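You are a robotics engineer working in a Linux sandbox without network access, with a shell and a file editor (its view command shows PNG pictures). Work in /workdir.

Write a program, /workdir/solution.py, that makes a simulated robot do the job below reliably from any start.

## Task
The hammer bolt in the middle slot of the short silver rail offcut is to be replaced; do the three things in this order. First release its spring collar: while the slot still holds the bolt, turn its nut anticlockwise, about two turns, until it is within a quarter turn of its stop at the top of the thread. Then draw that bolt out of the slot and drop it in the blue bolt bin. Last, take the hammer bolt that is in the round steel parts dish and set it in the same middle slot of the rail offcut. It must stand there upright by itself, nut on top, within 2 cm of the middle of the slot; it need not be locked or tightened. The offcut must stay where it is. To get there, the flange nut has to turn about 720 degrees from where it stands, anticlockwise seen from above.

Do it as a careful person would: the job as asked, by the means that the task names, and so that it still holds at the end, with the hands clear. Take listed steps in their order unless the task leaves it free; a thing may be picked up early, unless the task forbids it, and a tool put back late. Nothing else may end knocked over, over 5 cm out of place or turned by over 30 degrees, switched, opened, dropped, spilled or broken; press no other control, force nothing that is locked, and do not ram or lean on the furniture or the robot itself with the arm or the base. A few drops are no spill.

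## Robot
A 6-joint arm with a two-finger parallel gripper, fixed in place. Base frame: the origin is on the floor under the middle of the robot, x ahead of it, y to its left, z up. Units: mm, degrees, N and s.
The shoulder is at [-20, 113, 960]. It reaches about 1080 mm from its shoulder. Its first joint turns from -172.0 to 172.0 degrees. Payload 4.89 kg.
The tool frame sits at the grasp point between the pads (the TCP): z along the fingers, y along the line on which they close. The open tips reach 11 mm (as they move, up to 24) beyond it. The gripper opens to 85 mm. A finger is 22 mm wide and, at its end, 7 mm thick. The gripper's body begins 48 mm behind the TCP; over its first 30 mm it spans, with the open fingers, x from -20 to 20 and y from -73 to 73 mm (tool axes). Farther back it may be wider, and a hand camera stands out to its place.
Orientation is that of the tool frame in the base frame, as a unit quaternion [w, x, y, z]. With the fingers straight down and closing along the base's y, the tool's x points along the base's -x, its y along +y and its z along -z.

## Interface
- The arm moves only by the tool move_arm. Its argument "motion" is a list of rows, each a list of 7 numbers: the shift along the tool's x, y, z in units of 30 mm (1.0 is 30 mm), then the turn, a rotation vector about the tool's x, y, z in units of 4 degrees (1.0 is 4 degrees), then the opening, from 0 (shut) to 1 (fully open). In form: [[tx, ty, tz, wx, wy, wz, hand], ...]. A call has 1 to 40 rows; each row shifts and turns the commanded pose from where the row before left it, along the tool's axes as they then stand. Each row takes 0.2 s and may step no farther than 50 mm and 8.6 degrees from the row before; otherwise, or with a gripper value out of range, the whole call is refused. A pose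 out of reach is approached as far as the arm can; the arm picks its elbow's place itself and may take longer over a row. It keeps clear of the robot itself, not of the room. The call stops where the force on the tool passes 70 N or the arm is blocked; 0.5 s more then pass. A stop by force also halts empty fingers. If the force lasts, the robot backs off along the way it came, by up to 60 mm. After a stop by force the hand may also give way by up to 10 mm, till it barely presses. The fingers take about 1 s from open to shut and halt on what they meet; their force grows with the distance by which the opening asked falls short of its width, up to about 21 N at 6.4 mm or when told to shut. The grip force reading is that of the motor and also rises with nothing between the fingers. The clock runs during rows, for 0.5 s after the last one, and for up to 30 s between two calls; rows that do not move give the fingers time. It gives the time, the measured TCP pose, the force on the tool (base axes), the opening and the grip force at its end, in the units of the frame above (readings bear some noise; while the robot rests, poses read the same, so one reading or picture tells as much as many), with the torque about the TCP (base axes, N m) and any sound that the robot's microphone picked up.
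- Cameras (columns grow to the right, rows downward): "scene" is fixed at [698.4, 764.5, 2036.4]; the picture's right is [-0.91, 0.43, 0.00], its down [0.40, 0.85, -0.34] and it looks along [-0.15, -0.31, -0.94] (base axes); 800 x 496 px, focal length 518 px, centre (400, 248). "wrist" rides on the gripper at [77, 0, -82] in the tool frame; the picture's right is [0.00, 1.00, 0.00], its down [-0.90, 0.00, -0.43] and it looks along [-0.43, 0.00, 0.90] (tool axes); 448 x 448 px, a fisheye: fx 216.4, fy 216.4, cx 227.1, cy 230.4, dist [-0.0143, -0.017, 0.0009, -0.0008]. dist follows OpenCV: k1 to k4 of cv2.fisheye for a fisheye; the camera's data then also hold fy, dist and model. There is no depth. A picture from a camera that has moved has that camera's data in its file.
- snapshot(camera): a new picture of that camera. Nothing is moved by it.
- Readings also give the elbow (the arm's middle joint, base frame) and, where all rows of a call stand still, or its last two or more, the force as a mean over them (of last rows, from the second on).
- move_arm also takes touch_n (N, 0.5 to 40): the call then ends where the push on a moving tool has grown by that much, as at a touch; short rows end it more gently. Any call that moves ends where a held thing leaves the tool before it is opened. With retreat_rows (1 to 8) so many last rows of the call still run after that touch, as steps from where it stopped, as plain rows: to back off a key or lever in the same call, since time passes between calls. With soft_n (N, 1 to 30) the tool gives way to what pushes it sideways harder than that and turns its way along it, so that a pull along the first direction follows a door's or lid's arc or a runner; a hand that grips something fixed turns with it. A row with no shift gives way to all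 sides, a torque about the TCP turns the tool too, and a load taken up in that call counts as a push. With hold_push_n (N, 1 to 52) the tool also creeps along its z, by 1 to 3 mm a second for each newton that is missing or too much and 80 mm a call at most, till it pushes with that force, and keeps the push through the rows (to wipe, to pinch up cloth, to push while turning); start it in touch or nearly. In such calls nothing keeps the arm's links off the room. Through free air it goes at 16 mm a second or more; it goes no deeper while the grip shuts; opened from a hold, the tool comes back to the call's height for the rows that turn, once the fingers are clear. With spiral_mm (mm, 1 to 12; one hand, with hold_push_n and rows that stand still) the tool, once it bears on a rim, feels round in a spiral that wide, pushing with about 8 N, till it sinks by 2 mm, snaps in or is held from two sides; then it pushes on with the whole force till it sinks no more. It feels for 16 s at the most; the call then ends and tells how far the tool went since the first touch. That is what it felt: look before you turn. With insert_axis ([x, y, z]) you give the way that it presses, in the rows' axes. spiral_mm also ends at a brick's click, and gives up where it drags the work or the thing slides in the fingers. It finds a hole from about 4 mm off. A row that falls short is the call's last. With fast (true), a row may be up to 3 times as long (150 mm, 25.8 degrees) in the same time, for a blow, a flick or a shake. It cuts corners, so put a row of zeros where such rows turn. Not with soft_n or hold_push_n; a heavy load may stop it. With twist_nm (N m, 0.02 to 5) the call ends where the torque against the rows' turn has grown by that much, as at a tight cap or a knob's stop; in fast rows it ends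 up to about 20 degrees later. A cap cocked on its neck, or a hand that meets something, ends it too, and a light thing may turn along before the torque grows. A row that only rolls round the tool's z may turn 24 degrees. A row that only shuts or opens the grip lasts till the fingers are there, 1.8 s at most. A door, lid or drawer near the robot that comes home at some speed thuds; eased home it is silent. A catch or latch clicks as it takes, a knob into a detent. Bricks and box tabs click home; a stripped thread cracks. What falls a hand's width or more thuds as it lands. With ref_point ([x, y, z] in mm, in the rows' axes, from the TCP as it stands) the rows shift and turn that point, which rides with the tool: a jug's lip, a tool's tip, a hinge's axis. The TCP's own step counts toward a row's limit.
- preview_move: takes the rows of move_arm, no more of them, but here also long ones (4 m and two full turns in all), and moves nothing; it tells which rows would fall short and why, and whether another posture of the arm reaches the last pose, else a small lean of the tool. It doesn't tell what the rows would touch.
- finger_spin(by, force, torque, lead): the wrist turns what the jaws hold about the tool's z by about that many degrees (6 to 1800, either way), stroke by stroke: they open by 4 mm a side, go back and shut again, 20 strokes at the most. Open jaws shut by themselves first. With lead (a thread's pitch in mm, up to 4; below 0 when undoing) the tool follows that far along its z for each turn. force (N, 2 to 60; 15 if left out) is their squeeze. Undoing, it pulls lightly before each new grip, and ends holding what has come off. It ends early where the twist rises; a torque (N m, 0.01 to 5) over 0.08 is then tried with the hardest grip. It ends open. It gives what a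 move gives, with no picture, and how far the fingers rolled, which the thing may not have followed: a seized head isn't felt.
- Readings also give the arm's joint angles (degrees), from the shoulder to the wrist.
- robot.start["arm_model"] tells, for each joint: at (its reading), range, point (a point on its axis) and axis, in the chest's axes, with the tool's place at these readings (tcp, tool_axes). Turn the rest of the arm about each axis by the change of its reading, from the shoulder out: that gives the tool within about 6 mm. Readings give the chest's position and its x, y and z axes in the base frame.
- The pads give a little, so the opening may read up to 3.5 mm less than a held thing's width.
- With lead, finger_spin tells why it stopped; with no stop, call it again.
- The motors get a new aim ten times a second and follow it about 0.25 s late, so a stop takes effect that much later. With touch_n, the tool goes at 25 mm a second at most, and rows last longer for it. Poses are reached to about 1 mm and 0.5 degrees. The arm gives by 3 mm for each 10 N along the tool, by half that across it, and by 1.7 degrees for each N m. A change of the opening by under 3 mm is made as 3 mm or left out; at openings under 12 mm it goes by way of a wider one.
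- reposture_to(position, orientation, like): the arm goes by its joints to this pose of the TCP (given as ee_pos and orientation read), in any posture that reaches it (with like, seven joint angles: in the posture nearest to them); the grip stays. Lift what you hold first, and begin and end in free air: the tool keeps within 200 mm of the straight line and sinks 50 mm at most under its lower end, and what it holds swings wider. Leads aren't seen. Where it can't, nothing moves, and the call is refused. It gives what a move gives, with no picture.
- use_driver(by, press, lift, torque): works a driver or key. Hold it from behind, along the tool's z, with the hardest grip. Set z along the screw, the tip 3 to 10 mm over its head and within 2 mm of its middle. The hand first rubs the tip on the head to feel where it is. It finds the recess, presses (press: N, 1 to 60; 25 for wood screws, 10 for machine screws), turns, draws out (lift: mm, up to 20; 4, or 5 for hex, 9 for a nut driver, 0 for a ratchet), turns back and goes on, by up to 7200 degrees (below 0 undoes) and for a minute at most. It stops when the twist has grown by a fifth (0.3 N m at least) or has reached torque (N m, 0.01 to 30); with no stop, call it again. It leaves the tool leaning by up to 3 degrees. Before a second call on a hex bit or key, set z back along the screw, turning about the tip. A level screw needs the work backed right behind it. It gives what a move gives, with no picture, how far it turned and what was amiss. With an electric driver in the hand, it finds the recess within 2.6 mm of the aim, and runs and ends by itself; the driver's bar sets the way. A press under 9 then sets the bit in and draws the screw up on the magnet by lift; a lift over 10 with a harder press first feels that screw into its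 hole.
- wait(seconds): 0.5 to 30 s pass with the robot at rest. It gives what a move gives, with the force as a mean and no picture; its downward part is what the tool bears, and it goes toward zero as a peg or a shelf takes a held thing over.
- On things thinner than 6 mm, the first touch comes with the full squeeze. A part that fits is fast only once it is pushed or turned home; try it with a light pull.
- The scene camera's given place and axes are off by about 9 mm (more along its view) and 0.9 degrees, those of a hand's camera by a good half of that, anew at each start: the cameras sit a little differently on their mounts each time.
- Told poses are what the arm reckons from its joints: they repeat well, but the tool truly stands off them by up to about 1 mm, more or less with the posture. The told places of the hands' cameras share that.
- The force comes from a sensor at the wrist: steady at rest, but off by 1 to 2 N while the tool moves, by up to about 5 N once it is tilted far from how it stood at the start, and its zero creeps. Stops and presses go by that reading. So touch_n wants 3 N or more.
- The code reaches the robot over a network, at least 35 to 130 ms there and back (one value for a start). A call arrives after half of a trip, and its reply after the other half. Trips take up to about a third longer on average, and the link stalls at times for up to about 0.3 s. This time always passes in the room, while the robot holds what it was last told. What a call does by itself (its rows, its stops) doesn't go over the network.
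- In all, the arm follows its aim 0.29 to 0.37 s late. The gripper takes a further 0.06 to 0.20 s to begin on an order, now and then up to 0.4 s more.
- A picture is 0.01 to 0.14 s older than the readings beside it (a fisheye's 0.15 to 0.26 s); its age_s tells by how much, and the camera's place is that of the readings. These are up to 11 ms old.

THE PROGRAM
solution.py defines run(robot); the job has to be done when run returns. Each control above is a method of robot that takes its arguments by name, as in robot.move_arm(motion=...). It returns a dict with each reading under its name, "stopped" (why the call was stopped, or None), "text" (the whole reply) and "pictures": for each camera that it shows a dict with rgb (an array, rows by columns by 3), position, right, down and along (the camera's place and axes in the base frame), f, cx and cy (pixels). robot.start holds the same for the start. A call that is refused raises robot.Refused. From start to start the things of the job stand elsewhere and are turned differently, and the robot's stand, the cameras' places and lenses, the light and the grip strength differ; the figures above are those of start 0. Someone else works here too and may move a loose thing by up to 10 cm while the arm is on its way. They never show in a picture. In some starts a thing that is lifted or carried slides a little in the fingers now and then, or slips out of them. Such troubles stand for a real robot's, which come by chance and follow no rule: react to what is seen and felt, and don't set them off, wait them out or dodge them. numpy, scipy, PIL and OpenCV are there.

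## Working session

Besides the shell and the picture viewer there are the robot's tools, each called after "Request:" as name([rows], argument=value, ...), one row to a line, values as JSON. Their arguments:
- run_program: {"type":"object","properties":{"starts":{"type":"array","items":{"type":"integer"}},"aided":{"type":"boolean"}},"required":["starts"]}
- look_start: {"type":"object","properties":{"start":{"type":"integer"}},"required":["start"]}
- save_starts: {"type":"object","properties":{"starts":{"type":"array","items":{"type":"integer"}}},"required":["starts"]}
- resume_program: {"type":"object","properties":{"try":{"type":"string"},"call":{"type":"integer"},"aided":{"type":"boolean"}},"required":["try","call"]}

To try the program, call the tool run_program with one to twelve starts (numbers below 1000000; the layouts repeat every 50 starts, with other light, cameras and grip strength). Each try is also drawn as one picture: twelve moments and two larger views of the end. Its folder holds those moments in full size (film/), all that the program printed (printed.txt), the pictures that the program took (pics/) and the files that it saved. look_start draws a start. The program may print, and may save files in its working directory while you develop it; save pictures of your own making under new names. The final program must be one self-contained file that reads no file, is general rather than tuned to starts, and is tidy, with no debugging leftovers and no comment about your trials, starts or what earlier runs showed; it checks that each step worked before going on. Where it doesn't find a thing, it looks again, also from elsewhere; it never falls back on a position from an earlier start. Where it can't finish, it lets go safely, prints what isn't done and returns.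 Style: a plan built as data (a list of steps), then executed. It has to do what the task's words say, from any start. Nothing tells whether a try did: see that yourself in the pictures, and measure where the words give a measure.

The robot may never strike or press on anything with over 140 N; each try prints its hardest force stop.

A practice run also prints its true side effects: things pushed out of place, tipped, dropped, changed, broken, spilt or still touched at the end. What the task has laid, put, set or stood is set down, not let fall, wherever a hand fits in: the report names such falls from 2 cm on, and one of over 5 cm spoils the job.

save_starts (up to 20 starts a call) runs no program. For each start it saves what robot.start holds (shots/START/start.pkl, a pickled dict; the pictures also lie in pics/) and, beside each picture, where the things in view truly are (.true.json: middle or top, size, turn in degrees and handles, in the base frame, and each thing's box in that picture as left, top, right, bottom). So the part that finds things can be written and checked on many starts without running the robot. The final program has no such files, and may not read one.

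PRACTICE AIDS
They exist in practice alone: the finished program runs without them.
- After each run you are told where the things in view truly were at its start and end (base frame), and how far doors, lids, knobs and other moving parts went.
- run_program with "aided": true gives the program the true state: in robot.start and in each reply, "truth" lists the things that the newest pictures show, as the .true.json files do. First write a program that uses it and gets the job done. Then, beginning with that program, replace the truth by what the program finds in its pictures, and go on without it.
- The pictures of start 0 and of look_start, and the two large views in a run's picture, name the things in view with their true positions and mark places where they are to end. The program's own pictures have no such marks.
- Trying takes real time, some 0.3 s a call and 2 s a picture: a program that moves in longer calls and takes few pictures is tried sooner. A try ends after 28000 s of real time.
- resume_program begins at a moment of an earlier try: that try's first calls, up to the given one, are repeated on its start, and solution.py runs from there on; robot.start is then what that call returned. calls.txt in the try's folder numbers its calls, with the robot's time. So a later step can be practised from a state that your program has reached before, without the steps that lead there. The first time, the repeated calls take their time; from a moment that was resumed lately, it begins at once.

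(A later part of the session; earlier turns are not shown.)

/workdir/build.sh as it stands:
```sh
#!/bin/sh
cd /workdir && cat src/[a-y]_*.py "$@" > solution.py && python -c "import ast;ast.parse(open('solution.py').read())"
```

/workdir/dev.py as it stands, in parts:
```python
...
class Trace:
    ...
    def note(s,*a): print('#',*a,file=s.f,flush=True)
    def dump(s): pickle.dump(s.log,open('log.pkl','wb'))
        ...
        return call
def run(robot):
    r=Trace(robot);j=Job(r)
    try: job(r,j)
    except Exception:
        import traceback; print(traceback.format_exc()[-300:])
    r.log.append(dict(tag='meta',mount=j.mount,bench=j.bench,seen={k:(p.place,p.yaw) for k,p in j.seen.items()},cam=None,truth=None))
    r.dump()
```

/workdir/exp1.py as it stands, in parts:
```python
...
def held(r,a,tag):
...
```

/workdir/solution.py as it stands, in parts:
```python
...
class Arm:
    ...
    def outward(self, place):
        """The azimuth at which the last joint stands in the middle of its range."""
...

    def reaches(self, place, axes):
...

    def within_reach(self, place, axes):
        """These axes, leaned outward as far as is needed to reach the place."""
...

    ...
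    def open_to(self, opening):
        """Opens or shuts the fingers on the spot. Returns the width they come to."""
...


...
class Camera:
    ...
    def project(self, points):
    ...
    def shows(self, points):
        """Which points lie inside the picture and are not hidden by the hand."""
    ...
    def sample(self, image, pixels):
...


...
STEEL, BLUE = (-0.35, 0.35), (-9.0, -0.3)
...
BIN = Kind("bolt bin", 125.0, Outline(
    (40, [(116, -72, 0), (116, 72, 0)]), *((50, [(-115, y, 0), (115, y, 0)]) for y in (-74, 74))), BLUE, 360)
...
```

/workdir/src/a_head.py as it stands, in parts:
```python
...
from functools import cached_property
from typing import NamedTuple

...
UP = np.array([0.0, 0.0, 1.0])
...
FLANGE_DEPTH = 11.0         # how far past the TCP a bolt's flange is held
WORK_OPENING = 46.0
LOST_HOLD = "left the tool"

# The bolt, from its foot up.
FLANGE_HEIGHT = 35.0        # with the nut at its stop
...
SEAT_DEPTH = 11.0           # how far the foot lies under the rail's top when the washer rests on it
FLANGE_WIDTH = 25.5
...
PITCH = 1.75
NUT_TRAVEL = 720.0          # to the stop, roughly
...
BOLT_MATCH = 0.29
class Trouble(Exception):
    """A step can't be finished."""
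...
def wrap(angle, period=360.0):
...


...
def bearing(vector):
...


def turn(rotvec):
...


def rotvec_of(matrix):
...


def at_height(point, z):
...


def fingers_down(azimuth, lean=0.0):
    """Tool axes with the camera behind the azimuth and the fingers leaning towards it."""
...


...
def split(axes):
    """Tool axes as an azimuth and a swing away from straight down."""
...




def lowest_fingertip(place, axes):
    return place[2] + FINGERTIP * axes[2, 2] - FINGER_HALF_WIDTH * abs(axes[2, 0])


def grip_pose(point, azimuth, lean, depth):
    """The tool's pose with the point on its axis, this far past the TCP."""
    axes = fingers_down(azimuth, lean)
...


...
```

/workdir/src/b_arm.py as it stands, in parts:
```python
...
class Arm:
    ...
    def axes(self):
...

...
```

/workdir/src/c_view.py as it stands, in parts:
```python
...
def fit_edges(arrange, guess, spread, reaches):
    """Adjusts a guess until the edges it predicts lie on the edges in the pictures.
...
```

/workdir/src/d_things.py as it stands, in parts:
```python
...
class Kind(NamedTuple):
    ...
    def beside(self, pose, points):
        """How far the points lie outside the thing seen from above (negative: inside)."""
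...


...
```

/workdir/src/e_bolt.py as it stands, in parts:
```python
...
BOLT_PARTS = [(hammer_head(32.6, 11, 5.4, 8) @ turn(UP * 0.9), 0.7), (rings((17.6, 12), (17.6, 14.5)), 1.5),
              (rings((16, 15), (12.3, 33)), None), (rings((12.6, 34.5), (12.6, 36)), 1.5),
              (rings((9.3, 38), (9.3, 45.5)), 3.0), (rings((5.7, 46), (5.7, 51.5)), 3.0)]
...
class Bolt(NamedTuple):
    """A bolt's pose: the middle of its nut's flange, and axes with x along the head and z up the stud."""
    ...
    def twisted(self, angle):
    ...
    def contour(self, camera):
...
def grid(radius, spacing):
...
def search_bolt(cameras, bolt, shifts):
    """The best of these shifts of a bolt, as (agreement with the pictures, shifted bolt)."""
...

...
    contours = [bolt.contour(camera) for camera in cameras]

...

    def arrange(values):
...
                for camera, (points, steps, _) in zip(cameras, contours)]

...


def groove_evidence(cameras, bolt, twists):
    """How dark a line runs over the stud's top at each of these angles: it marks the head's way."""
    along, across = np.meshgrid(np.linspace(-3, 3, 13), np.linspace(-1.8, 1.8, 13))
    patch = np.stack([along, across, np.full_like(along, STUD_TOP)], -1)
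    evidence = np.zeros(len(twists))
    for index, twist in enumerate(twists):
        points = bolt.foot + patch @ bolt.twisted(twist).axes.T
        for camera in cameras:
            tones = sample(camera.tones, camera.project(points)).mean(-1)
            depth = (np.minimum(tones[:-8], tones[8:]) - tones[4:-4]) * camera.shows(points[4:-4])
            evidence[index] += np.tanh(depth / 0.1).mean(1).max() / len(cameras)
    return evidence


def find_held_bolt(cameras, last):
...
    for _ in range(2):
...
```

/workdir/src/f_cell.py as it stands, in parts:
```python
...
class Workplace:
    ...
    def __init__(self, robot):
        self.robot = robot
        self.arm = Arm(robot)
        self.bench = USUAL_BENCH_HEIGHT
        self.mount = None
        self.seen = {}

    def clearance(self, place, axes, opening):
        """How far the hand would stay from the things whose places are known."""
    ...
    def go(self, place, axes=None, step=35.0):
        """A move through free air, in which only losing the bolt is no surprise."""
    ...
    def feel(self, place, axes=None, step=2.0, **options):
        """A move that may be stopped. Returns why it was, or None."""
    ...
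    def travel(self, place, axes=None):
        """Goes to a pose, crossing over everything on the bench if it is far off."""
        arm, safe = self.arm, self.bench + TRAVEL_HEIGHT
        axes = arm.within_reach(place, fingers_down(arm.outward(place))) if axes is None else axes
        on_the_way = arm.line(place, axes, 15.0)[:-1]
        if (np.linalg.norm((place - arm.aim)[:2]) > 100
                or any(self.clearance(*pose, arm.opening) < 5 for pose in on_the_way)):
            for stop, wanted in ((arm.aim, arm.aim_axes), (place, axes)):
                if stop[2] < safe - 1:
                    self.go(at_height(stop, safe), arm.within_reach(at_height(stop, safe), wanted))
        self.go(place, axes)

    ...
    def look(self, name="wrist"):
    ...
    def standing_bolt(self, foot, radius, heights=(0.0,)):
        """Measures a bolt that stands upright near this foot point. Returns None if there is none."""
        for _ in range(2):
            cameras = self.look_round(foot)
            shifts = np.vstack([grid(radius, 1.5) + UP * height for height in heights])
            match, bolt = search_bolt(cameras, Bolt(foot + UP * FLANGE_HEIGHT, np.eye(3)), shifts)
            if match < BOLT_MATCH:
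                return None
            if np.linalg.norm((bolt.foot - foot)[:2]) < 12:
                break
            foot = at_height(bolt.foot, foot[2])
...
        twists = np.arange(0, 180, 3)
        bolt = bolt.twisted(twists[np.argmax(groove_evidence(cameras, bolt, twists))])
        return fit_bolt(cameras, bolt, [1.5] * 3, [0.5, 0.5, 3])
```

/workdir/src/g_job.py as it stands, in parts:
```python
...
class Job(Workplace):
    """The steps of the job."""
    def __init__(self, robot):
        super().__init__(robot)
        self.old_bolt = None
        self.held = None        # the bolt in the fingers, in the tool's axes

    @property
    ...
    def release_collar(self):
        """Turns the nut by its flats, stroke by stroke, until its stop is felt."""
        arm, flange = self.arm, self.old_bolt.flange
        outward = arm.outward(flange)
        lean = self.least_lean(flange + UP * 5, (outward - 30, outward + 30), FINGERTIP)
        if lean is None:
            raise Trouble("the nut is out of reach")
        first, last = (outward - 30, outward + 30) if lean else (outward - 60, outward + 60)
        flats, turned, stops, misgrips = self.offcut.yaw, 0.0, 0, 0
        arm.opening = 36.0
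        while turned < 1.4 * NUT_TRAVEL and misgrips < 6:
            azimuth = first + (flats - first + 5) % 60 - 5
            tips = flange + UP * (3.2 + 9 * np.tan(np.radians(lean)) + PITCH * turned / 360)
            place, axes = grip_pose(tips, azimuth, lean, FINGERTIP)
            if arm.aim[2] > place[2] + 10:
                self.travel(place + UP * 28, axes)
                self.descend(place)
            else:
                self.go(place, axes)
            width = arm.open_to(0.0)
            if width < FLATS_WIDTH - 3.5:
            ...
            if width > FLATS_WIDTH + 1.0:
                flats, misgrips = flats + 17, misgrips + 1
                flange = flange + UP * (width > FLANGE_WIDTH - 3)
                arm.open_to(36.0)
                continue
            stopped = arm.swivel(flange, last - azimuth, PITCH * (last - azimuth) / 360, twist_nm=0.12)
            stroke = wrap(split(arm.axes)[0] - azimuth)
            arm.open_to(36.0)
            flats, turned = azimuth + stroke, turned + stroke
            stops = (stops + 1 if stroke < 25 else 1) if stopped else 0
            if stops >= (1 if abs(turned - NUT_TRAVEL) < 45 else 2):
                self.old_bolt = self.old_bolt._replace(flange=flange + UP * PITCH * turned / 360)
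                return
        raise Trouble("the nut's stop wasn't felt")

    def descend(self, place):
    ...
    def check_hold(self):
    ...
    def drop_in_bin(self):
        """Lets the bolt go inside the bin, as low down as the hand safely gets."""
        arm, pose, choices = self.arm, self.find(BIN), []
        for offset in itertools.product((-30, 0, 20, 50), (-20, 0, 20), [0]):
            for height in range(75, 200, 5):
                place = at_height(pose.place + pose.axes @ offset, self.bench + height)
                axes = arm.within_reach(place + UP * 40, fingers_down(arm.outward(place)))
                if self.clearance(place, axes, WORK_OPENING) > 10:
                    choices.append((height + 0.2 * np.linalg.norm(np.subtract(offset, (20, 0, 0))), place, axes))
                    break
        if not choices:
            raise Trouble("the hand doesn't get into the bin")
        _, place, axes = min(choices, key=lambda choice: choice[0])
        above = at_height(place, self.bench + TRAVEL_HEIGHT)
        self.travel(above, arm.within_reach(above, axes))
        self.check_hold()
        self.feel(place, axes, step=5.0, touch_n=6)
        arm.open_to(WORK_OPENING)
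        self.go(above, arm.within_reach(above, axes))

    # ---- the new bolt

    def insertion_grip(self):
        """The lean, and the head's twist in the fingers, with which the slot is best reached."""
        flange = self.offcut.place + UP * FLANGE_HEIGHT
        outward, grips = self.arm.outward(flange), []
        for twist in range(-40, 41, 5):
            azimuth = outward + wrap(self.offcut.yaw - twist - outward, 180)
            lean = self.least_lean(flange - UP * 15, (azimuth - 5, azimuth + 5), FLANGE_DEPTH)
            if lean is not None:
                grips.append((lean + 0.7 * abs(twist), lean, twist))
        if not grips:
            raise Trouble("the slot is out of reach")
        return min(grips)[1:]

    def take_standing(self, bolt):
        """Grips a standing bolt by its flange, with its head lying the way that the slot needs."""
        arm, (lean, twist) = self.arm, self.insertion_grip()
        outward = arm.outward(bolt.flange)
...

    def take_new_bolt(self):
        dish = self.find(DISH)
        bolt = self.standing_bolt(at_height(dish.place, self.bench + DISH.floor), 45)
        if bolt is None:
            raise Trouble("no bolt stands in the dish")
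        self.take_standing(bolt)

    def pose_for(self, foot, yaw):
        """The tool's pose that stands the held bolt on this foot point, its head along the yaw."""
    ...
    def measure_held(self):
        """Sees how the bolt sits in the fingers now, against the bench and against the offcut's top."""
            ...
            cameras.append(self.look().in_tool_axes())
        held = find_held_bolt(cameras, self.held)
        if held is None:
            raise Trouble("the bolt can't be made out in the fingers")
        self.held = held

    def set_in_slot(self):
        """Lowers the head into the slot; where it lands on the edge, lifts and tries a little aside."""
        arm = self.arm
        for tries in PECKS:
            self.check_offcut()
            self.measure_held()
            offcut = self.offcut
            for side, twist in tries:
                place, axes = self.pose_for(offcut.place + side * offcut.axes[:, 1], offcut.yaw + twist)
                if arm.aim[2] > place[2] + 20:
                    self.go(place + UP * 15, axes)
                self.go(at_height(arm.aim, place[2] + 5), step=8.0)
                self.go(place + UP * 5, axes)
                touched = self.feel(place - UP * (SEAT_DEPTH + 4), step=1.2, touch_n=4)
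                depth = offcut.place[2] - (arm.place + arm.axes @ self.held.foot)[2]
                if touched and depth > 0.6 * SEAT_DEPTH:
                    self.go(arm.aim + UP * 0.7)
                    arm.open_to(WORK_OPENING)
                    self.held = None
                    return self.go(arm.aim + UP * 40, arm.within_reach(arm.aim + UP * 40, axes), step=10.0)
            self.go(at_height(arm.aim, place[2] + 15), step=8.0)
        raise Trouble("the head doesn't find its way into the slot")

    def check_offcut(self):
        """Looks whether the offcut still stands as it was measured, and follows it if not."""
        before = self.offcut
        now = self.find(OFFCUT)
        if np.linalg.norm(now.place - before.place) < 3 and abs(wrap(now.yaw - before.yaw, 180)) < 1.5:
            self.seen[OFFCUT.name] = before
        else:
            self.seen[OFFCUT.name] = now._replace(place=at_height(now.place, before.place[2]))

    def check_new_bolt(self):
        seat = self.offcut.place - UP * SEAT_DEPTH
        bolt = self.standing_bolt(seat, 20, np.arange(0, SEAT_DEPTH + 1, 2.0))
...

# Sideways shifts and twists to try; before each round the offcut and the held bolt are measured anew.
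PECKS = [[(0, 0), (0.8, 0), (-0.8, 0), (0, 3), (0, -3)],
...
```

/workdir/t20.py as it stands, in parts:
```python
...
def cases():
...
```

View /workdir/v/a.png

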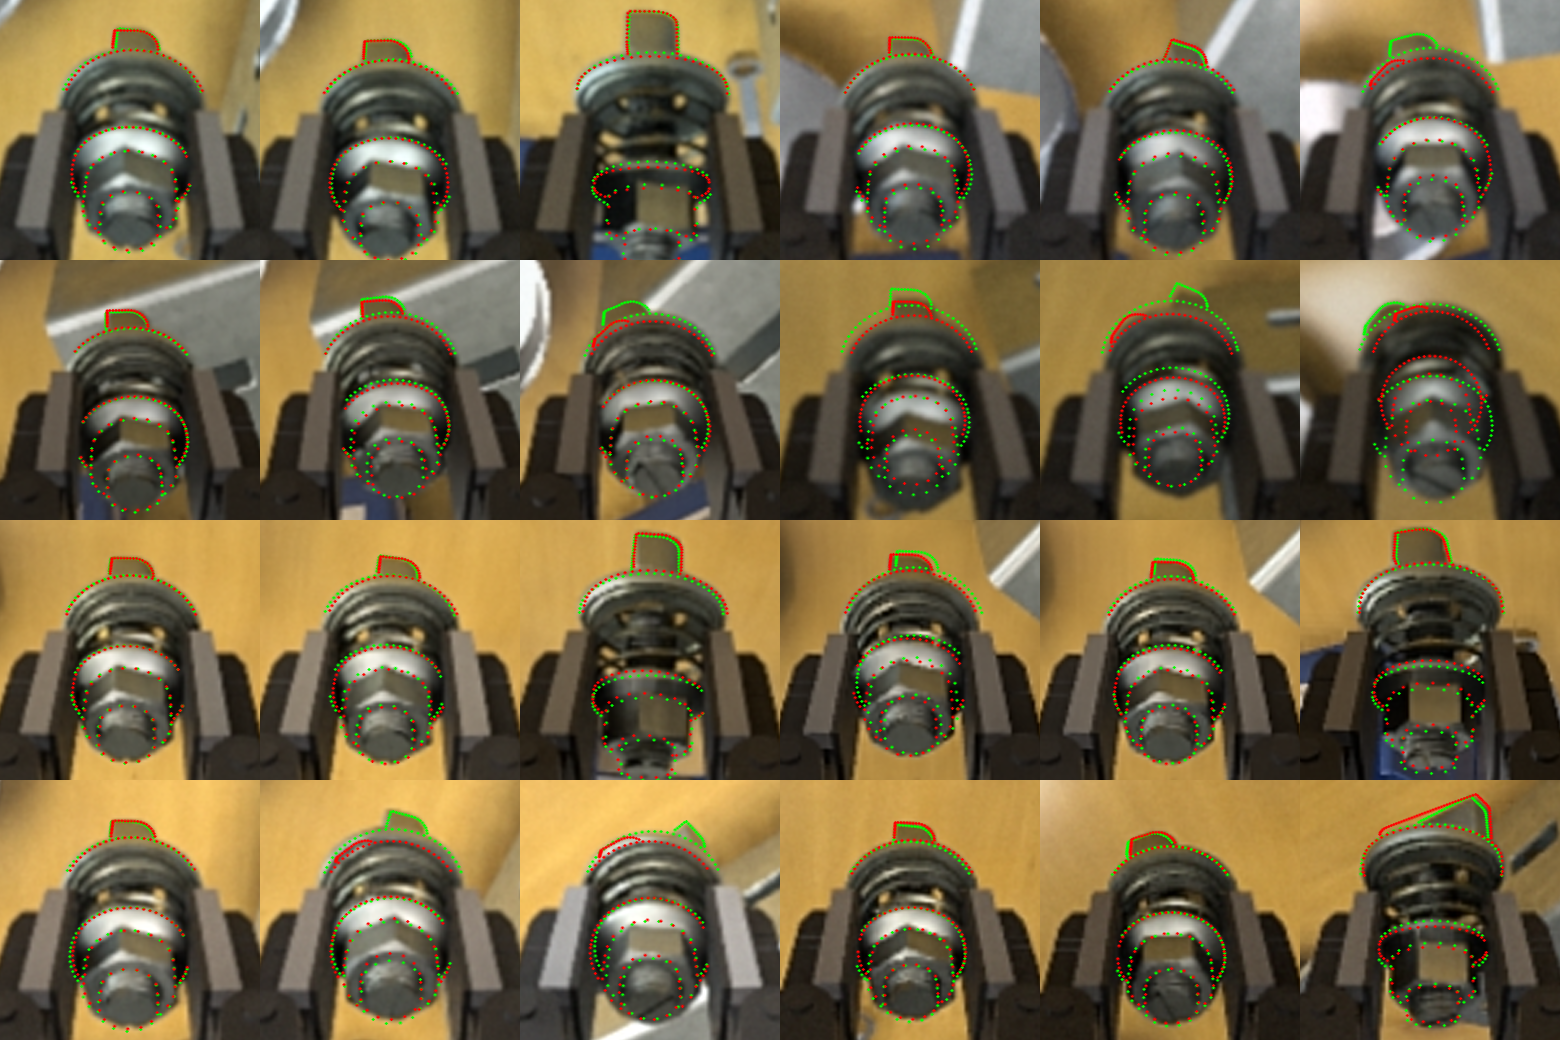

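```bash
cd /workdir && python - <<'E'
s=open('src/e_bolt.py').read()
i=s.index('def head_evidence');j=s.index('def groove_evidence')
s=s[:i]+s[j:]
i=s.index('def find_held_bolt')
s=s[:i]+'''def find_held_bolt(cameras, last):
    """How well the pictures show the held bolt, and its pose in the tool's axes after any slide or twist."""
    down, ahead = -last.axes[:, 2], np.cross([0, 1, 0], last.axes[:, 2])
    slides = np.array([x * ahead + z * down for x in np.arange(-3, 3.1, 1.0) for z in np.arange(-3, 18.1, 0.6)])
    centred, choices = last._replace(flange=last.flange * [1, 0, 1]), []
    for twist in range(-42, 43, 3):
        match, bolt = search_bolt(cameras, centred.twisted(twist), slides)
        choices.append((match - 0.0005 * abs(twist), bolt))
    match, bolt = max(choices, key=lambda choice: choice[0])
    for _ in range(2):
        bolt = fit_bolt(cameras, bolt, [0.7, 0.7, 0.7], [0.2, 1, 4])
    return match, bolt._replace(flange=bolt.flange * [1, 0, 1])
'''
s=s.replace('''def fit_bolt(cameras, bolt, shift_spread, turn_spread, frame=np.eye(3)):
    """Fits a bolt's contour; the spreads say how far it may shift and turn in the frame's axes.

    Returns the bolt and, for each of its parts, the support of the points that are in view.
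    """
    contours = [bolt.contour(camera) for camera in cameras]

    def arrange(values):
        spin = turn(frame @ values[3:]).T
        return [(camera, (points - bolt.flange) @ spin + bolt.flange + frame @ values[:3], steps @ spin)
                for camera, (points, steps, _) in zip(cameras, contours)]

    values, support = fit_edges(arrange, np.zeros(6), np.r_[shift_spread, turn_spread], (3, 2, 1.5))
    support, parts = np.concatenate(support), np.concatenate([parts for _, _, parts in contours])
    return (Bolt(bolt.flange + frame @ values[:3], turn(frame @ values[3:]) @ bolt.axes),
            [support[(parts == part) & np.isfinite(support)] for part in range(len(BOLT_PARTS))])
''','''def fit_bolt(cameras, bolt, shift_spread, turn_spread):
    """Fits a bolt's contour; the spreads say how far it may shift and turn in its own axes."""
    contours = [bolt.contour(camera) for camera in cameras]

    def moved(values):
        return Bolt(bolt.flange + bolt.axes @ values[:3], bolt.axes @ turn(values[3:]))

    def arrange(values):
        fitted = moved(values)
        spin = bolt.axes @ fitted.axes.T
        return [(camera, (points - bolt.flange) @ spin + fitted.flange, steps @ spin)
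                for camera, (points, steps, _) in zip(cameras, contours)]

    return moved(fit_edges(arrange, np.zeros(6), np.r_[shift_spread, turn_spread], (2.5, 2, 1.5))[0])
''')
open('src/e_bolt.py','w').write(s)
s=open('src/f_cell.py').read()
s=s.replace("bolt, _ = fit_bolt(cameras, bolt, [1.5] * 3, [0.3, 0.3, 0.01])","bolt = fit_bolt(cameras, bolt, [1.5] * 3, [0.3, 0.3, 0.01])").replace("[0.5, 0.5, 3])[0]","[0.5, 0.5, 3])")
open('src/f_cell.py','w').write(s)
E
cat > t21.py <<'E'
from t20 import *
o={}
for name,C,true,nom,tw,tilt in cases():
    start=nom if abs(tw)<30 else nom.twisted(tw*0.7)
    r=[]
    for CC in ([C] + ([[c] for c in C] if len(C)>1 else [])):
        t0=time.time();mt,B=find_held_bolt(CC,start);dt=time.time()-t0
        rv=rotvec_of(true.axes.T@B.axes);d=(B.foot-true.foot)@nom.axes
        r.append(f"m{mt:.2f} e{wrap(rv[2],180):5.1f} p{rv[1]:4.1f} x{d[0]:4.1f} z{d[2]:4.1f}")
    print(f'{name:2} tw{tw:3.0f} lean{np.degrees(np.arccos(-nom.axes[2,2])):2.0f}',' | '.join(r))
print(dt)
E
python t21.py
```

```text
22 tw -6 lean 0 m0.49 e  1.1 p 0.8 x 0.5 z-1.6 | m0.52 e  1.2 p 0.3 x 0.2 z-1.2 | m0.47 e  1.2 p 0.6 x 0.7 z-1.1
22 tw  4 lean 0 m0.51 e -0.6 p 0.5 x 0.9 z-1.6 | m0.52 e -0.8 p 0.6 x 0.9 z-1.6 | m0.51 e -0.2 p 0.5 x 0.9 z-1.6
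22 tw -0 lean25 m0.48 e  0.6 p-0.4 x 1.0 z-1.0 | m0.51 e  0.8 p-0.6 x 1.1 z-0.7 | m0.47 e  0.5 p-0.6 x 0.3 z-0.7
23 tw -1 lean 0 m0.44 e -0.2 p 0.7 x 1.1 z-3.5 | m0.45 e  0.0 p 0.8 x 1.1 z-3.0 | m0.43 e  0.3 p 0.5 x 0.4 z-2.6
23 tw-18 lean 0 m0.37 e -1.2 p 0.2 x 0.6 z-2.3 | m0.41 e -0.2 p 0.3 x 0.7 z-2.5 | m0.34 e -2.9 p 0.0 x 0.3 z-1.4
23 tw 18 lean 0 m0.43 e  1.0 p 0.7 x 0.9 z-2.2 | m0.46 e  2.9 p 1.0 x 0.7 z-2.1 | m0.43 e -0.1 p 0.7 x 1.6 z-3.3
24 tw  4 lean 0 m0.43 e -2.7 p 0.3 x-0.2 z-0.4 | m0.43 e -1.9 p 0.2 x-0.1 z-0.9 | m0.44 e -3.4 p 0.3 x-0.2 z-0.3
24 tw  8 lean 0 m0.44 e  0.5 p 0.6 x 1.5 z-1.6 | m0.44 e  0.1 p 0.5 x 2.3 z-3.1 | m0.44 e  0.6 p 0.3 x 0.8 z-0.1
24 tw 27 lean 0 m0.45 e  1.3 p 0.5 x-0.4 z-0.0 | m0.42 e  5.2 p 0.7 x-1.3 z 1.3 | m0.48 e  1.1 p 0.4 x-0.3 z-0.0
25 tw -2 lean 0 m0.34 e  2.2 p 0.1 x 1.8 z-2.8 | m0.45 e -2.1 p 0.6 x 0.9 z 4.2 | m0.40 e  2.8 p 0.7 x 0.7 z-1.8
25 tw-24 lean 0 m0.33 e  0.6 p-0.0 x 2.7 z-1.6 | m0.39 e  1.0 p 0.6 x 1.9 z 0.4 | m0.37 e -5.6 p 0.5 x 2.3 z-3.4
25 tw 53 lean 0 m0.47 e -0.1 p 0.8 x 1.0 z-2.0 | m0.49 e  0.1 p 0.3 x 0.5 z-0.8 | m0.46 e -2.0 p 1.3 x 2.6 z-5.2
29 tw  0 lean 0 m0.47 e -0.3 p 0.6 x 0.4 z-1.1 | m0.49 e  0.3 p 0.6 x 0.6 z-1.6 | m0.44 e -0.6 p 0.1 x-0.2 z 0.6
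29 tw -9 lean 0 m0.47 e  0.6 p 0.5 x 0.8 z-1.0 | m0.48 e  1.5 p 0.6 x 0.9 z-1.1 | m0.47 e -1.5 p-0.1 x 0.4 z 0.0
29 tw -5 lean25 m0.50 e -2.3 p-0.3 x 0.7 z-1.4 | m0.49 e -2.4 p-0.3 x 0.0 z-1.1 | m0.52 e -1.9 p-0.2 x 0.7 z-1.2
55 tw -2 lean 0 m0.46 e  2.0 p 0.4 x 1.6 z-1.5 | m0.48 e  2.4 p 0.6 x 1.4 z-0.6 | m0.46 e  1.6 p 0.7 x 1.4 z-2.1
55 tw -3 lean 0 m0.45 e  1.3 p 1.0 x 1.6 z-2.3 | m0.49 e  1.3 p 0.3 x 1.1 z-1.0 | m0.42 e  1.1 p 0.9 x 1.8 z-2.5
55 tw  9 lean25 m0.47 e  3.9 p-0.6 x 1.3 z-1.4 | m0.50 e  3.2 p-0.7 x 0.4 z-0.8 | m0.44 e  3.8 p-0.2 x 1.9 z-1.9
62 tw -2 lean 0 m0.46 e -0.1 p 1.1 x 0.4 z-1.8 | m0.50 e -0.2 p 1.0 x 0.6 z-2.5 | m0.43 e -0.3 p 0.8 x 0.7 z-1.4
62 tw-17 lean 0 m0.47 e  1.4 p 0.1 x-0.1 z-0.8 | m0.51 e  1.6 p 0.5 x-0.1 z-1.3 | m0.45 e  0.4 p 0.6 x 1.5 z-3.1
62 tw-48 lean 0 m0.40 e -3.7 p 0.6 x-0.3 z 0.3 | m0.44 e -2.2 p 1.0 x-0.7 z 1.7 | m0.41 e -7.7 p 0.5 x-0.3 z-0.3
8  tw -6 lean 0 m0.50 e -0.0 p 1.0 x-0.5 z-0.7
8  tw 23 lean 0 m0.48 e -3.1 p 0.4 x-0.1 z-0.3
8  tw-52 lean25 m0.49 e -3.7 p-0.2 x-0.7 z 0.4
0.7196500301361084
```

```bash
cd /workdir && cat > t22.py <<'E'
from t20 import *
D=[]
for name,C,true,nom,tw,tilt in cases():
    start=nom if abs(tw)<30 else nom.twisted(tw*0.7)
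    mt,B=find_held_bolt(C,start);D.append((name,C,true,B,tilt))
for ys,roll in((.7,.2),(.7,.5),(.7,1),(.7,2),(.1,.2),(.1,1),(.1,2)):
    E=[];Rl=[]
    for name,C,true,B,tilt in D:
        for _ in range(2): B=fit_bolt(C,B,[.7,ys,.7],[roll,1,4])
        rv=rotvec_of(true.axes.T@B.axes);E.append(wrap(rv[2],180));Rl.append(rv[0])
    print(ys,roll,'rms',np.sqrt(np.mean(np.square(E))).round(2),' '.join(f'{e:.1f}' for e in E))
print(' '.join(f'{e:.1f}' for e in Rl));print(' '.join(f'{d[4]:.1f}' for d in D))
E
python t22.py
```

```text
0.7 0.2 rms 1.93 0.8 -0.4 0.5 -0.3 -1.1 2.9 -2.8 0.6 1.2 2.5 0.7 1.0 -0.4 0.6 -2.2 1.9 1.2 4.0 -0.1 1.5 -3.6 0.1 -2.8 -3.5
0.7 0.5 rms 1.78 0.5 -0.1 0.7 -0.7 -1.5 2.7 -2.8 0.1 0.9 2.5 0.7 1.0 -0.5 0.1 -1.6 1.8 1.1 3.1 -0.4 1.0 -3.4 -0.1 -2.5 -3.5
0.7 1 rms 1.61 -0.0 0.4 1.1 -1.2 -2.1 2.5 -2.8 -1.0 0.4 2.3 1.2 0.9 -0.6 -0.7 0.8 1.6 1.1 1.7 -0.8 -0.3 -3.1 -0.4 -1.8 -3.2
0.7 2 rms 1.71 -0.5 0.9 1.3 -2.0 -2.7 1.9 -2.8 -2.1 -0.6 3.1 1.7 1.0 -0.6 -1.1 1.3 1.4 1.1 0.8 -1.2 -1.5 -2.5 -0.7 -1.1 -2.7
0.1 0.2 rms 2.12 2.0 -0.1 1.0 -0.1 -1.2 3.4 -2.5 0.8 1.0 0.1 -1.9 0.6 0.3 0.3 -2.4 2.5 1.9 4.3 -0.9 1.2 -3.7 -0.3 -3.3 -4.2
0.1 1 rms 1.6 0.3 0.6 1.3 -1.0 -2.2 2.7 -2.5 -1.1 0.2 -0.7 -0.1 1.0 -0.0 -0.9 0.8 1.9 1.6 1.7 -1.2 -0.4 -3.2 -0.6 -2.1 -3.2
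0.1 2 rms 1.67 -0.4 0.9 1.6 -2.0 -2.8 2.4 -2.5 -2.2 -0.6 -1.9 1.6 1.1 -0.1 -1.2 1.2 1.3 1.5 0.9 -1.6 -1.4 -2.7 -0.7 -1.0 -2.5
-1.0 0.6 0.3 -0.9 -1.0 -0.9 -0.0 -1.7 -0.9 -1.0 2.4 0.2 -0.2 -0.7 1.7 -0.7 -0.3 -1.7 -0.4 -1.3 0.6 -0.2 1.1 1.0
0.0 1.0 0.0 0.0 0.0 0.0 1.0 1.0 0.0 0.0 0.0 0.0 0.0 0.0 1.0 0.0 0.0 1.0 0.0 1.0 0.0 0.0 1.0 0.0
```

```bash
cd /workdir && python - <<'E'
def sub(f,*pairs):
    s=open(f).read()
    for a,b in pairs:
        assert s.count(a)==1,(f,a,s.count(a))
        s=s.replace(a,b)
    open(f,'w').write(s)
def between(f,a,b,new):
    s=open(f).read();i=s.index(a);j=s.index(b,i) if b else len(s)
    open(f,'w').write(s[:i]+new+s[j:])
open('ed.py','w').write('''def sub(f,*pairs):
    s=open(f).read()
    for a,b in pairs:
        assert s.count(a)==1,(f,a,s.count(a))
        s=s.replace(a,b)
    open(f,'w').write(s)
def between(f,a,b,new):
    s=open(f).read();i=s.index(a);j=s.index(b,i) if b else len(s)
    open(f,'w').write(s[:i]+new+s[j:])
''')
sub('src/e_bolt.py',("[0.7, 0.7, 0.7], [0.2, 1, 4]","[0.7, 0.3, 0.7], [0.8, 1, 4]"))
sub('src/a_head.py',("WORK_OPENING = 46.0\n","WORK_OPENING = 46.0\nVIEWING_LEAN = 20           # lets the wrist camera see a held bolt's head past its washer\n"),
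    ("swing\n\n\n\n\ndef lowest","swing\n\n\ndef lowest"),("from typing import NamedTuple","from typing import Callable, NamedTuple"))
sub('src/f_cell.py',("        self.seen = {}\n","        self.seen = {}\n        self.lean = 0.0         # at which the hand carries its load upright\n"),
    ("fingers_down(arm.outward(place))) if axes","fingers_down(arm.outward(place), self.lean)) if axes"))
between('src/g_job.py',"    def insertion_grip","    def take_new_bolt",'''    def choose_grip(self, bolt):
        """The azimuth, lean and twist of the head in the fingers that suit both this bolt and the slot."""
        arm, slot, grips = self.arm, self.offcut.place + UP * (FLANGE_HEIGHT + 20), []
        for lean, twist, half_turn in itertools.product(range(0, 41, 4), range(-40, 41, 5), (0, 180)):
            azimuth = bearing(bolt.axes[:, 0]) - twist + half_turn
            roll = abs(wrap(azimuth - arm.outward(bolt.flange)))
            grips.append((0.5 * abs(lean - VIEWING_LEAN) + abs(twist) + 0.05 * roll, roll, azimuth, lean, twist))
        for _, roll, azimuth, lean, twist in sorted(grips):
            place, axes = grip_pose(bolt.flange, azimuth, lean, FLANGE_DEPTH)
            at_slot = arm.outward(slot) + wrap(self.offcut.yaw - twist - arm.outward(slot), 180)
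            if (roll < 140 and arm.reaches(place + UP * 40, axes) and self.clearance(place, axes, WORK_OPENING) > 6
                    and all(arm.reaches(*grip_pose(slot, at_slot + more, lean, FLANGE_DEPTH)) for more in (-8, 8))):
                return azimuth, lean, twist
        raise Trouble("no grip on the new bolt reaches the slot")

    def take_standing(self, bolt):
        """Lifts a standing bolt by its flange, with its head lying the way that the slot needs."""
        arm, (azimuth, lean, twist) = self.arm, self.choose_grip(bolt)
        place, axes = grip_pose(bolt.flange, azimuth, lean, FLANGE_DEPTH)
        arm.opening = WORK_OPENING
        self.travel(place + UP * 40, axes)
        self.descend(place)
        if abs(arm.open_to(0.0) - FLANGE_WIDTH) > 3:
            raise Trouble("the fingers missed the new bolt's flange")
        self.held, self.lean = Bolt(UP * FLANGE_DEPTH, axes.T @ turn(UP * (azimuth + twist))), lean
        self.go(place + UP * 20, step=8.0)
        self.check_hold()

''')
sub('src/g_job.py',('''        held = find_held_bolt(cameras, self.held)
        if held is None:
''','''        match, held = find_held_bolt(cameras, self.held)
        if match < BOLT_MATCH:
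'''),
('''        self.old_bolt = None
''','''        self.old_bolt = None
        self.turned = 0.0       # how far its nut has been turned
'''))
between('src/g_job.py',"    def set_in_slot","    def check_offcut",'''    def set_in_slot(self):
        """Lowers the head into the slot; where it lands on the edge, lifts and tries a little aside."""
        for tries in PECKS:
            self.check_offcut()
            self.measure_held()
            for side, twist in tries:
                depth = self.peck(side, twist)
                if depth > 0.65 * SEAT_DEPTH:
                    self.let_go()
                    return self.check_new_bolt()
                self.go(self.arm.aim + UP * (depth + 9), step=6.0)
                if depth < -2:
                    break
        raise Trouble("the head doesn't find its way into the slot")

    def peck(self, side, twist):
        """Lowers the bolt at the slot until it touches. Returns how far its foot got under the rail's top."""
        arm, offcut = self.arm, self.offcut
        place, axes = self.pose_for(offcut.place + side * offcut.axes[:, 1], offcut.yaw + twist)
        self.go(at_height(place, min(arm.aim[2], place[2] + 20)), axes)
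        if not self.feel(place - UP * (SEAT_DEPTH + 8), step=1.5, touch_n=4):
            self.check_hold()
            raise Trouble("the bolt meets nothing at the slot")
        return offcut.place[2] - (arm.place + arm.axes @ self.held.foot)[2]

    def let_go(self):
        """Opens the fingers round a bolt that has touched down, and rises clear of it."""
        arm = self.arm
        self.go(arm.aim + UP * 0.7)
        arm.open_to(WORK_OPENING)
        self.held, self.lean = None, 0.0
        self.go(arm.aim + UP * 40, arm.within_reach(arm.aim + UP * 40, arm.aim_axes), step=10.0)

''')
sub('src/g_job.py',
("flats, turned, stops, misgrips = self.offcut.yaw, 0.0, 0, 0","flats, stops, misgrips = self.offcut.yaw + self.turned, 0, 0"),
("while turned < 1.4","while self.turned < 1.4"),
("tips = flange + UP * (3.2 + 9 * np.tan(np.radians(lean)) + PITCH * turned / 360)","tips = flange + UP * (3.2 + 9 * np.tan(np.radians(lean)) + PITCH * self.turned / 360)"),
("flats, turned = azimuth + stroke, turned + stroke","flats, self.turned = azimuth + stroke, self.turned + stroke"),
("abs(turned - NUT_TRAVEL)","abs(self.turned - NUT_TRAVEL)"),
("UP * PITCH * turned / 360)\n                return","UP * PITCH * self.turned / 360)\n                return"),
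('''        self.go(above, arm.within_reach(above, axes))

    # ---- the new''','''        self.go(above, arm.within_reach(above, axes))
        self.check_bin()

    def check_bin(self):
        """Looks for the steel of the bolt against the bin's blue floor."""
        arm, pose = self.arm, self.seen[BIN.name]
        floor = at_height(pose.place, self.bench + 15) + grid(120, 3) @ pose.axes.T
        floor = floor[BIN.beside(pose, floor) < -8]
        for side in (0, 70, -70):
            if side:
                self.travel(arm.aim, arm.within_reach(arm.aim, fingers_down(arm.outward(arm.aim) + side)))
            camera = self.look()
            at_rim = floor + (camera.place - floor) * ((pose.place - floor) / (camera.place - floor))[:, 2:]
            in_view = camera.shows(floor) & (BIN.beside(pose, at_rim) < -4)
            steel = sample(camera.warmth, camera.project(floor[None]))[0] > BLUE[1]
            if np.sum(steel & in_view) > 30:
                return
        raise Trouble("the old bolt isn't to be seen in the bin")

    # ---- the new'''))
between('src/g_job.py',"# Sideways shifts",None,"")
open('src/h_plan.py','w').write('''# ---------------------------------------------------------------- the plan

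# Sideways shifts and twists to try at the slot; before each round the offcut and the held bolt are measured anew.
PECKS = [[(0, 0), (0.8, 0), (-0.8, 0), (0, 3), (0, -3)],
         [(0, 0), (0.7, 2.5), (-0.7, -2.5), (0.7, -2.5), (-0.7, 2.5), (1.6, 0), (-1.6, 0)],
         [(0, 0), (0, 5.5), (0, -5.5), (1.5, 3), (-1.5, -3), (1.5, -3), (-1.5, 3), (2.5, 0), (-2.5, 0)]]


class Step(NamedTuple):
    name: str
    action: Callable        # raises Trouble unless it has checked that it worked
    remedies: tuple = ()    # what to do before another attempt
    attempts: int = 1


PLAN = [
    Step("find the rail offcut", Job.survey_bench),
    Step("feel how high the offcut is", Job.feel_offcut_height),
    Step("measure the offcut and its bolt", Job.measure_offcut),
    Step("release the spring collar", Job.release_collar),
    Step("draw the old bolt out of the slot", Job.draw_out_old_bolt),
    Step("drop the old bolt in the bin", Job.drop_in_bin),
    Step("take the new bolt from the dish", Job.take_new_bolt),
    Step("set the new bolt in the slot", Job.set_in_slot),
    Step("take the hand clear", Job.clear_hand),
]


def carry_out(step, job):
    """Returns whether the step got done."""
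    for attempt in range(step.attempts):
        try:
            for remedy in step.remedies if attempt else ():
                remedy(job)
            step.action(job)
            return True
        except (Trouble, job.robot.Refused) as trouble:
            print(f"Trying to {step.name}: {trouble}.")
    return False


def run(robot):
    job = Job(robot)
    for index, step in enumerate(PLAN):
        if not carry_out(step, job):
            print("Not done:", "; ".join(left.name for left in PLAN[index:]))
            return
    print("The bolt is replaced.")
''')
between('dev.py','def run(robot)',None,'''_run=run
def run(robot):
    r=Trace(robot);J=[]
    init=Job.__init__
    def init2(self,robot): init(self,robot);J.append(self)
    Job.__init__=init2
    def tagged(name,f):
        def g(self,*a,**k):
            old=r.tag;r.tag=name
            if name not in('peck',): r.note('>',name)
            try: res=f(self,*a,**k)
            finally: r.tag=old
            if name=='peck': r.note('peck',a,round(res,1));r.pecks.append(round(float(res),1))
            if name=='measure_held':
                tp,ta=self.arm.place,self.arm.axes;h=self.held;r.note('held',h.flange.round(1),'twist',round(wrap(bearing(ta@h.axes[:,0])-split(ta)[0],180),1),'lean',self.lean)
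                r.pecks.append(f"[z{h.flange[2]:.0f} tw{wrap(bearing(ta@h.axes[:,0])-split(ta)[0],180):.0f} L{self.lean}]")
            return res
        return g
    r.pecks=[]
    for name in ('measure_held','peck','check_offcut','check_new_bolt','check_bin','standing_bolt','take_standing','find','set_down','find_stray','take_lying','stand_up','look_round'):
        if hasattr(Job,name): setattr(Job,name,tagged(name,getattr(Job,name)))
    for i,s in enumerate(PLAN): PLAN[i]=s._replace(action=tagged(s.action.__name__,s.action))
    if 'prepare' in globals(): prepare(r)
    try: _run(r)
    except Exception:
        import traceback; print(traceback.format_exc()[-400:])
    j=J[0]
    print('turned',round(j.turned),*r.pecks,'calls',r.n,'t',r.state['t'])
    r.log.append(dict(tag='meta',mount=j.mount,bench=j.bench,seen={k:(p.place,p.yaw) for k,p in j.seen.items()},cam=None,truth=None))
    r.dump()
''')
E
./build.sh dev.py && python -c "
import importlib.util as u;s=u.spec_from_file_location('s','solution.py');m=u.module_from_spec(s);s.loader.exec_module(m);print('ok')"; python -m pyflakes solution.py 2>&1 | head
```

```text
ok
python3.13: No module named pyflakes
```

Request:
run_program(starts=[0,1,8], aided=true)

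```text
start 0: the program ran to its end; ended at 213 s after 88 calls; force stops 0; side effects: none; picture: runs/015_start0/film.png
truly, at the start (base frame, mm): flange nut middle [376.0, 723.0, 975.0], turned to 720.0 degrees (shut 0.0, open 3703.0); hammer bolt middle [376.0, 723.0, 965.0], turned 125.0 degrees; bolt bin middle [878.0, 432.0, 912.0], turned -64.0 degrees; rail offcut middle [376.0, 723.0, 900.0], turned 125.0 degrees
truly, at the end (base frame, mm): flange nut middle [857.0, 425.0, 894.0], turned to 0.0 degrees (shut 0.0, open 3703.0); hammer bolt middle [857.0, 425.0, 880.0], turned 94.0 degrees; bolt bin middle [878.0, 432.0, 912.0], turned -64.0 degrees; hammer bolt middle [375.0, 724.0, 965.0], turned 123.0 degrees; rail offcut middle [376.0, 723.0, 900.0], turned 125.0 degrees; flange nut middle [375.0, 724.0, 979.0], turned to 0.4 degrees (shut 0.0, open 3703.0); sprung washer middle [375.0, 724.0, 953.0], slid to -0.0 (shut 0.0, open 18.0); steel parts dish middle [420.0, 440.0, 871.0], turned 0.0 degrees; slotted rail middle [291.0, 1050.0, 900.0], turned 0.0 degrees
truly, parts that move: flange nut turns from 0 (shut) to 3703 (open) degrees: 720 at the start, 0 to 720 on the way, 0 at the end; flange nut turns from 0 (shut) to 3703 (open) degrees: 720 at the start, 720 to 720 on the way, 720 at the end; sprung washer slides from 0 (shut) to 18 (open) mm: -0 at the start, -0 to -0 on the way, -0 at the end; flange nut turns from 0 (shut) to 3703 (open) degrees: 0 at the start, 0 to 0 on the way, 0 at the end; flange nut turns from 0 (shut) to 3703 (open) degrees: 611 at the start, 610.8 to 611 on the way, 610.8 at the end; flange nut turns from 0 (shut) to 3703 (open) degrees: 610.7 at the start, 610.7 to 610.7 on the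 way, 610.7 at the end; flange nut turns from 0 (shut) to 3703 (open) degrees: 491.8 at the start, 491.8 to 491.8 on the way, 491.8 at the end; flange nut turns from 0 (shut) to 3703 (open) degrees: 489.5 at the start, 489.4 to 489.5 on the way, 489.4 at the end
The bolt is replaced.
turned 726 [z11 tw1 L20] 10.5 calls 88 t 212.8

start 1: the program ran to its end; ended at 275 s after 122 calls; force stops 0; side effects: none; picture: runs/015_start1/film.png
truly, at the start (base frame, mm): flange nut middle [331.0, 772.0, 975.0], turned to 720.0 degrees (shut 0.0, open 3703.0); hammer bolt middle [331.0, 772.0, 965.0], turned -32.0 degrees; bolt bin middle [693.0, 439.0, 912.0], turned -42.0 degrees; rail offcut middle [331.0, 772.0, 900.0], turned -32.0 degrees; flange nut middle [420.0, 440.0, 904.0], turned to 0.0 degrees (shut 0.0, open 3703.0); sprung washer middle [420.0, 440.0, 878.0], slid to -0.0 (shut 0.0, open 18.0); steel parts dish middle [420.0, 440.0, 871.0], turned 0.0 degrees
truly, at the end (base frame, mm): flange nut middle [687.0, 433.0, 894.0], turned to 0.0 degrees (shut 0.0, open 3703.0); bolt bin middle [693.0, 439.0, 912.0], turned -42.0 degrees; hammer bolt middle [332.0, 771.0, 965.0], turned 147.0 degrees; rail offcut middle [331.0, 772.0, 900.0], turned -32.0 degrees; flange nut middle [332.0, 771.0, 979.0], turned to 0.0 degrees (shut 0.0, open 3703.0); sprung washer middle [332.0, 771.0, 953.0], slid to -0.0 (shut 0.0, open 18.0); slotted rail middle [291.0, 1050.0, 900.0], turned 0.0 degrees; steel parts dish middle [420.0, 440.0, 871.0], turned 0.0 degrees
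truly, parts that move: flange nut turns from 0 (shut) to 3703 (open) degrees: 720 at the start, 720 to 720 on the way, 720 at the end; flange nut turns from 0 (shut) to 3703 (open) degrees: 0 at the start, 0 to 0 on the way, 0 at the end; sprung washer slides from 0 (shut) to 18 (open) mm: -0 at the start, -0 to -0 on the way, -0 at the end; flange nut turns from 0 (shut) to 3703 (open) degrees: 720 at the start, 720 to 720 on the way, 720 at the end; flange nut turns from 0 (shut) to 3703 (open) degrees: 630.1 at the start, 630.1 to 630.1 on the way, 630.1 at the end; flange nut turns from 0 (shut) to 3703 (open) degrees: 629.4 at the start, 629.4 to 629.4 on the way, 629.4 at the end; flange nut turns from 0 (shut) to 3703 (open) degrees: 509 at the start, 509 to 509 on the way, 509 at the end; flange nut turns from 0 (shut) to 3703 (open) degrees: 508.2 at the start, 390.3 to 508.2 on the way, 390.3 at the end
The bolt is replaced.
turned 725 [z11 tw1 L20] 0.7 0.7 0.8 0.6 0.7 [z11 tw1 L20] 0.5 0.6 0.2 0.5 11.2 calls 122 t 274.7

start 8: the program ran to its end; ended at 247 s after 113 calls; force stops 0; side effects: none; picture: runs/015_start8/film.png
truly, at the start (base frame, mm): flange nut middle [467.0, 842.0, 975.0], turned to 720.0 degrees (shut 0.0, open 3703.0); hammer bolt middle [467.0, 842.0, 965.0], turned -159.0 degrees; bolt bin middle [748.0, 414.0, 912.0], turned 88.0 degrees; rail offcut middle [467.0, 842.0, 900.0], turned -159.0 degrees; flange nut middle [420.0, 440.0, 904.0], turned to 0.0 degrees (shut 0.0, open 3703.0)
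truly, at the end (base frame, mm): flange nut middle [668.0, 413.0, 866.0], turned to 0.0 degrees (shut 0.0, open 3703.0); hammer bolt middle [682.0, 414.0, 869.0], turned 42.0 degrees; bolt bin middle [748.0, 414.0, 912.0], turned 88.0 degrees; hammer bolt middle [467.0, 842.0, 965.0], turned 21.0 degrees; rail offcut middle [467.0, 842.0, 900.0], turned -159.0 degrees; flange nut middle [467.0, 842.0, 979.0], turned to 0.0 degrees (shut 0.0, open 3703.0); sprung washer middle [467.0, 842.0, 953.0], slid to -0.0 (shut 0.0, open 18.0); slotted rail middle [291.0, 1050.0, 900.0], turned 0.0 degrees; marker pen middle [740.0, 730.0, 859.0], turned 25.0 degrees; short bracket middle [780.0, 870.0, 856.0], turned 70.0 degrees; ring spanner middle [753.0, 646.0, 854.0], turned 12.0 degrees
truly, parts that move: flange nut turns from 0 (shut) to 3703 (open) degrees: 720 at the start, 717.9 to 720 on the way, 717.9 at the end; flange nut turns from 0 (shut) to 3703 (open) degrees: 0 at the start, 0 to 0 on the way, -0 at the end; sprung washer slides from 0 (shut) to 18 (open) mm: -0 at the start, -0 to -0 on the way, -0 at the end; flange nut turns from 0 (shut) to 3703 (open) degrees: 720 at the start, 720 to 720 on the way, 720 at the end; flange nut turns from 0 (shut) to 3703 (open) degrees: 720 at the start, 718 to 720 on the way, 718 at the end; flange nut turns from 0 (shut) to 3703 (open) degrees: 716.3 at the start, 595 to 716.3 on the way, 595 at the end; flange nut turns from 0 (shut) to 3703 (open) degrees: 534.9 at the start, 534.9 to 534.9 on the way, 534.9 at the end; flange nut turns from 0 (shut) to 3703 (open) degrees: 534.9 at the start, 534.9 to 534.9 on the way, 534.9 at the end
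The bolt is replaced.
turned 725 [z12 tw-2 L24] 11.8 calls 113 t 247.2
```

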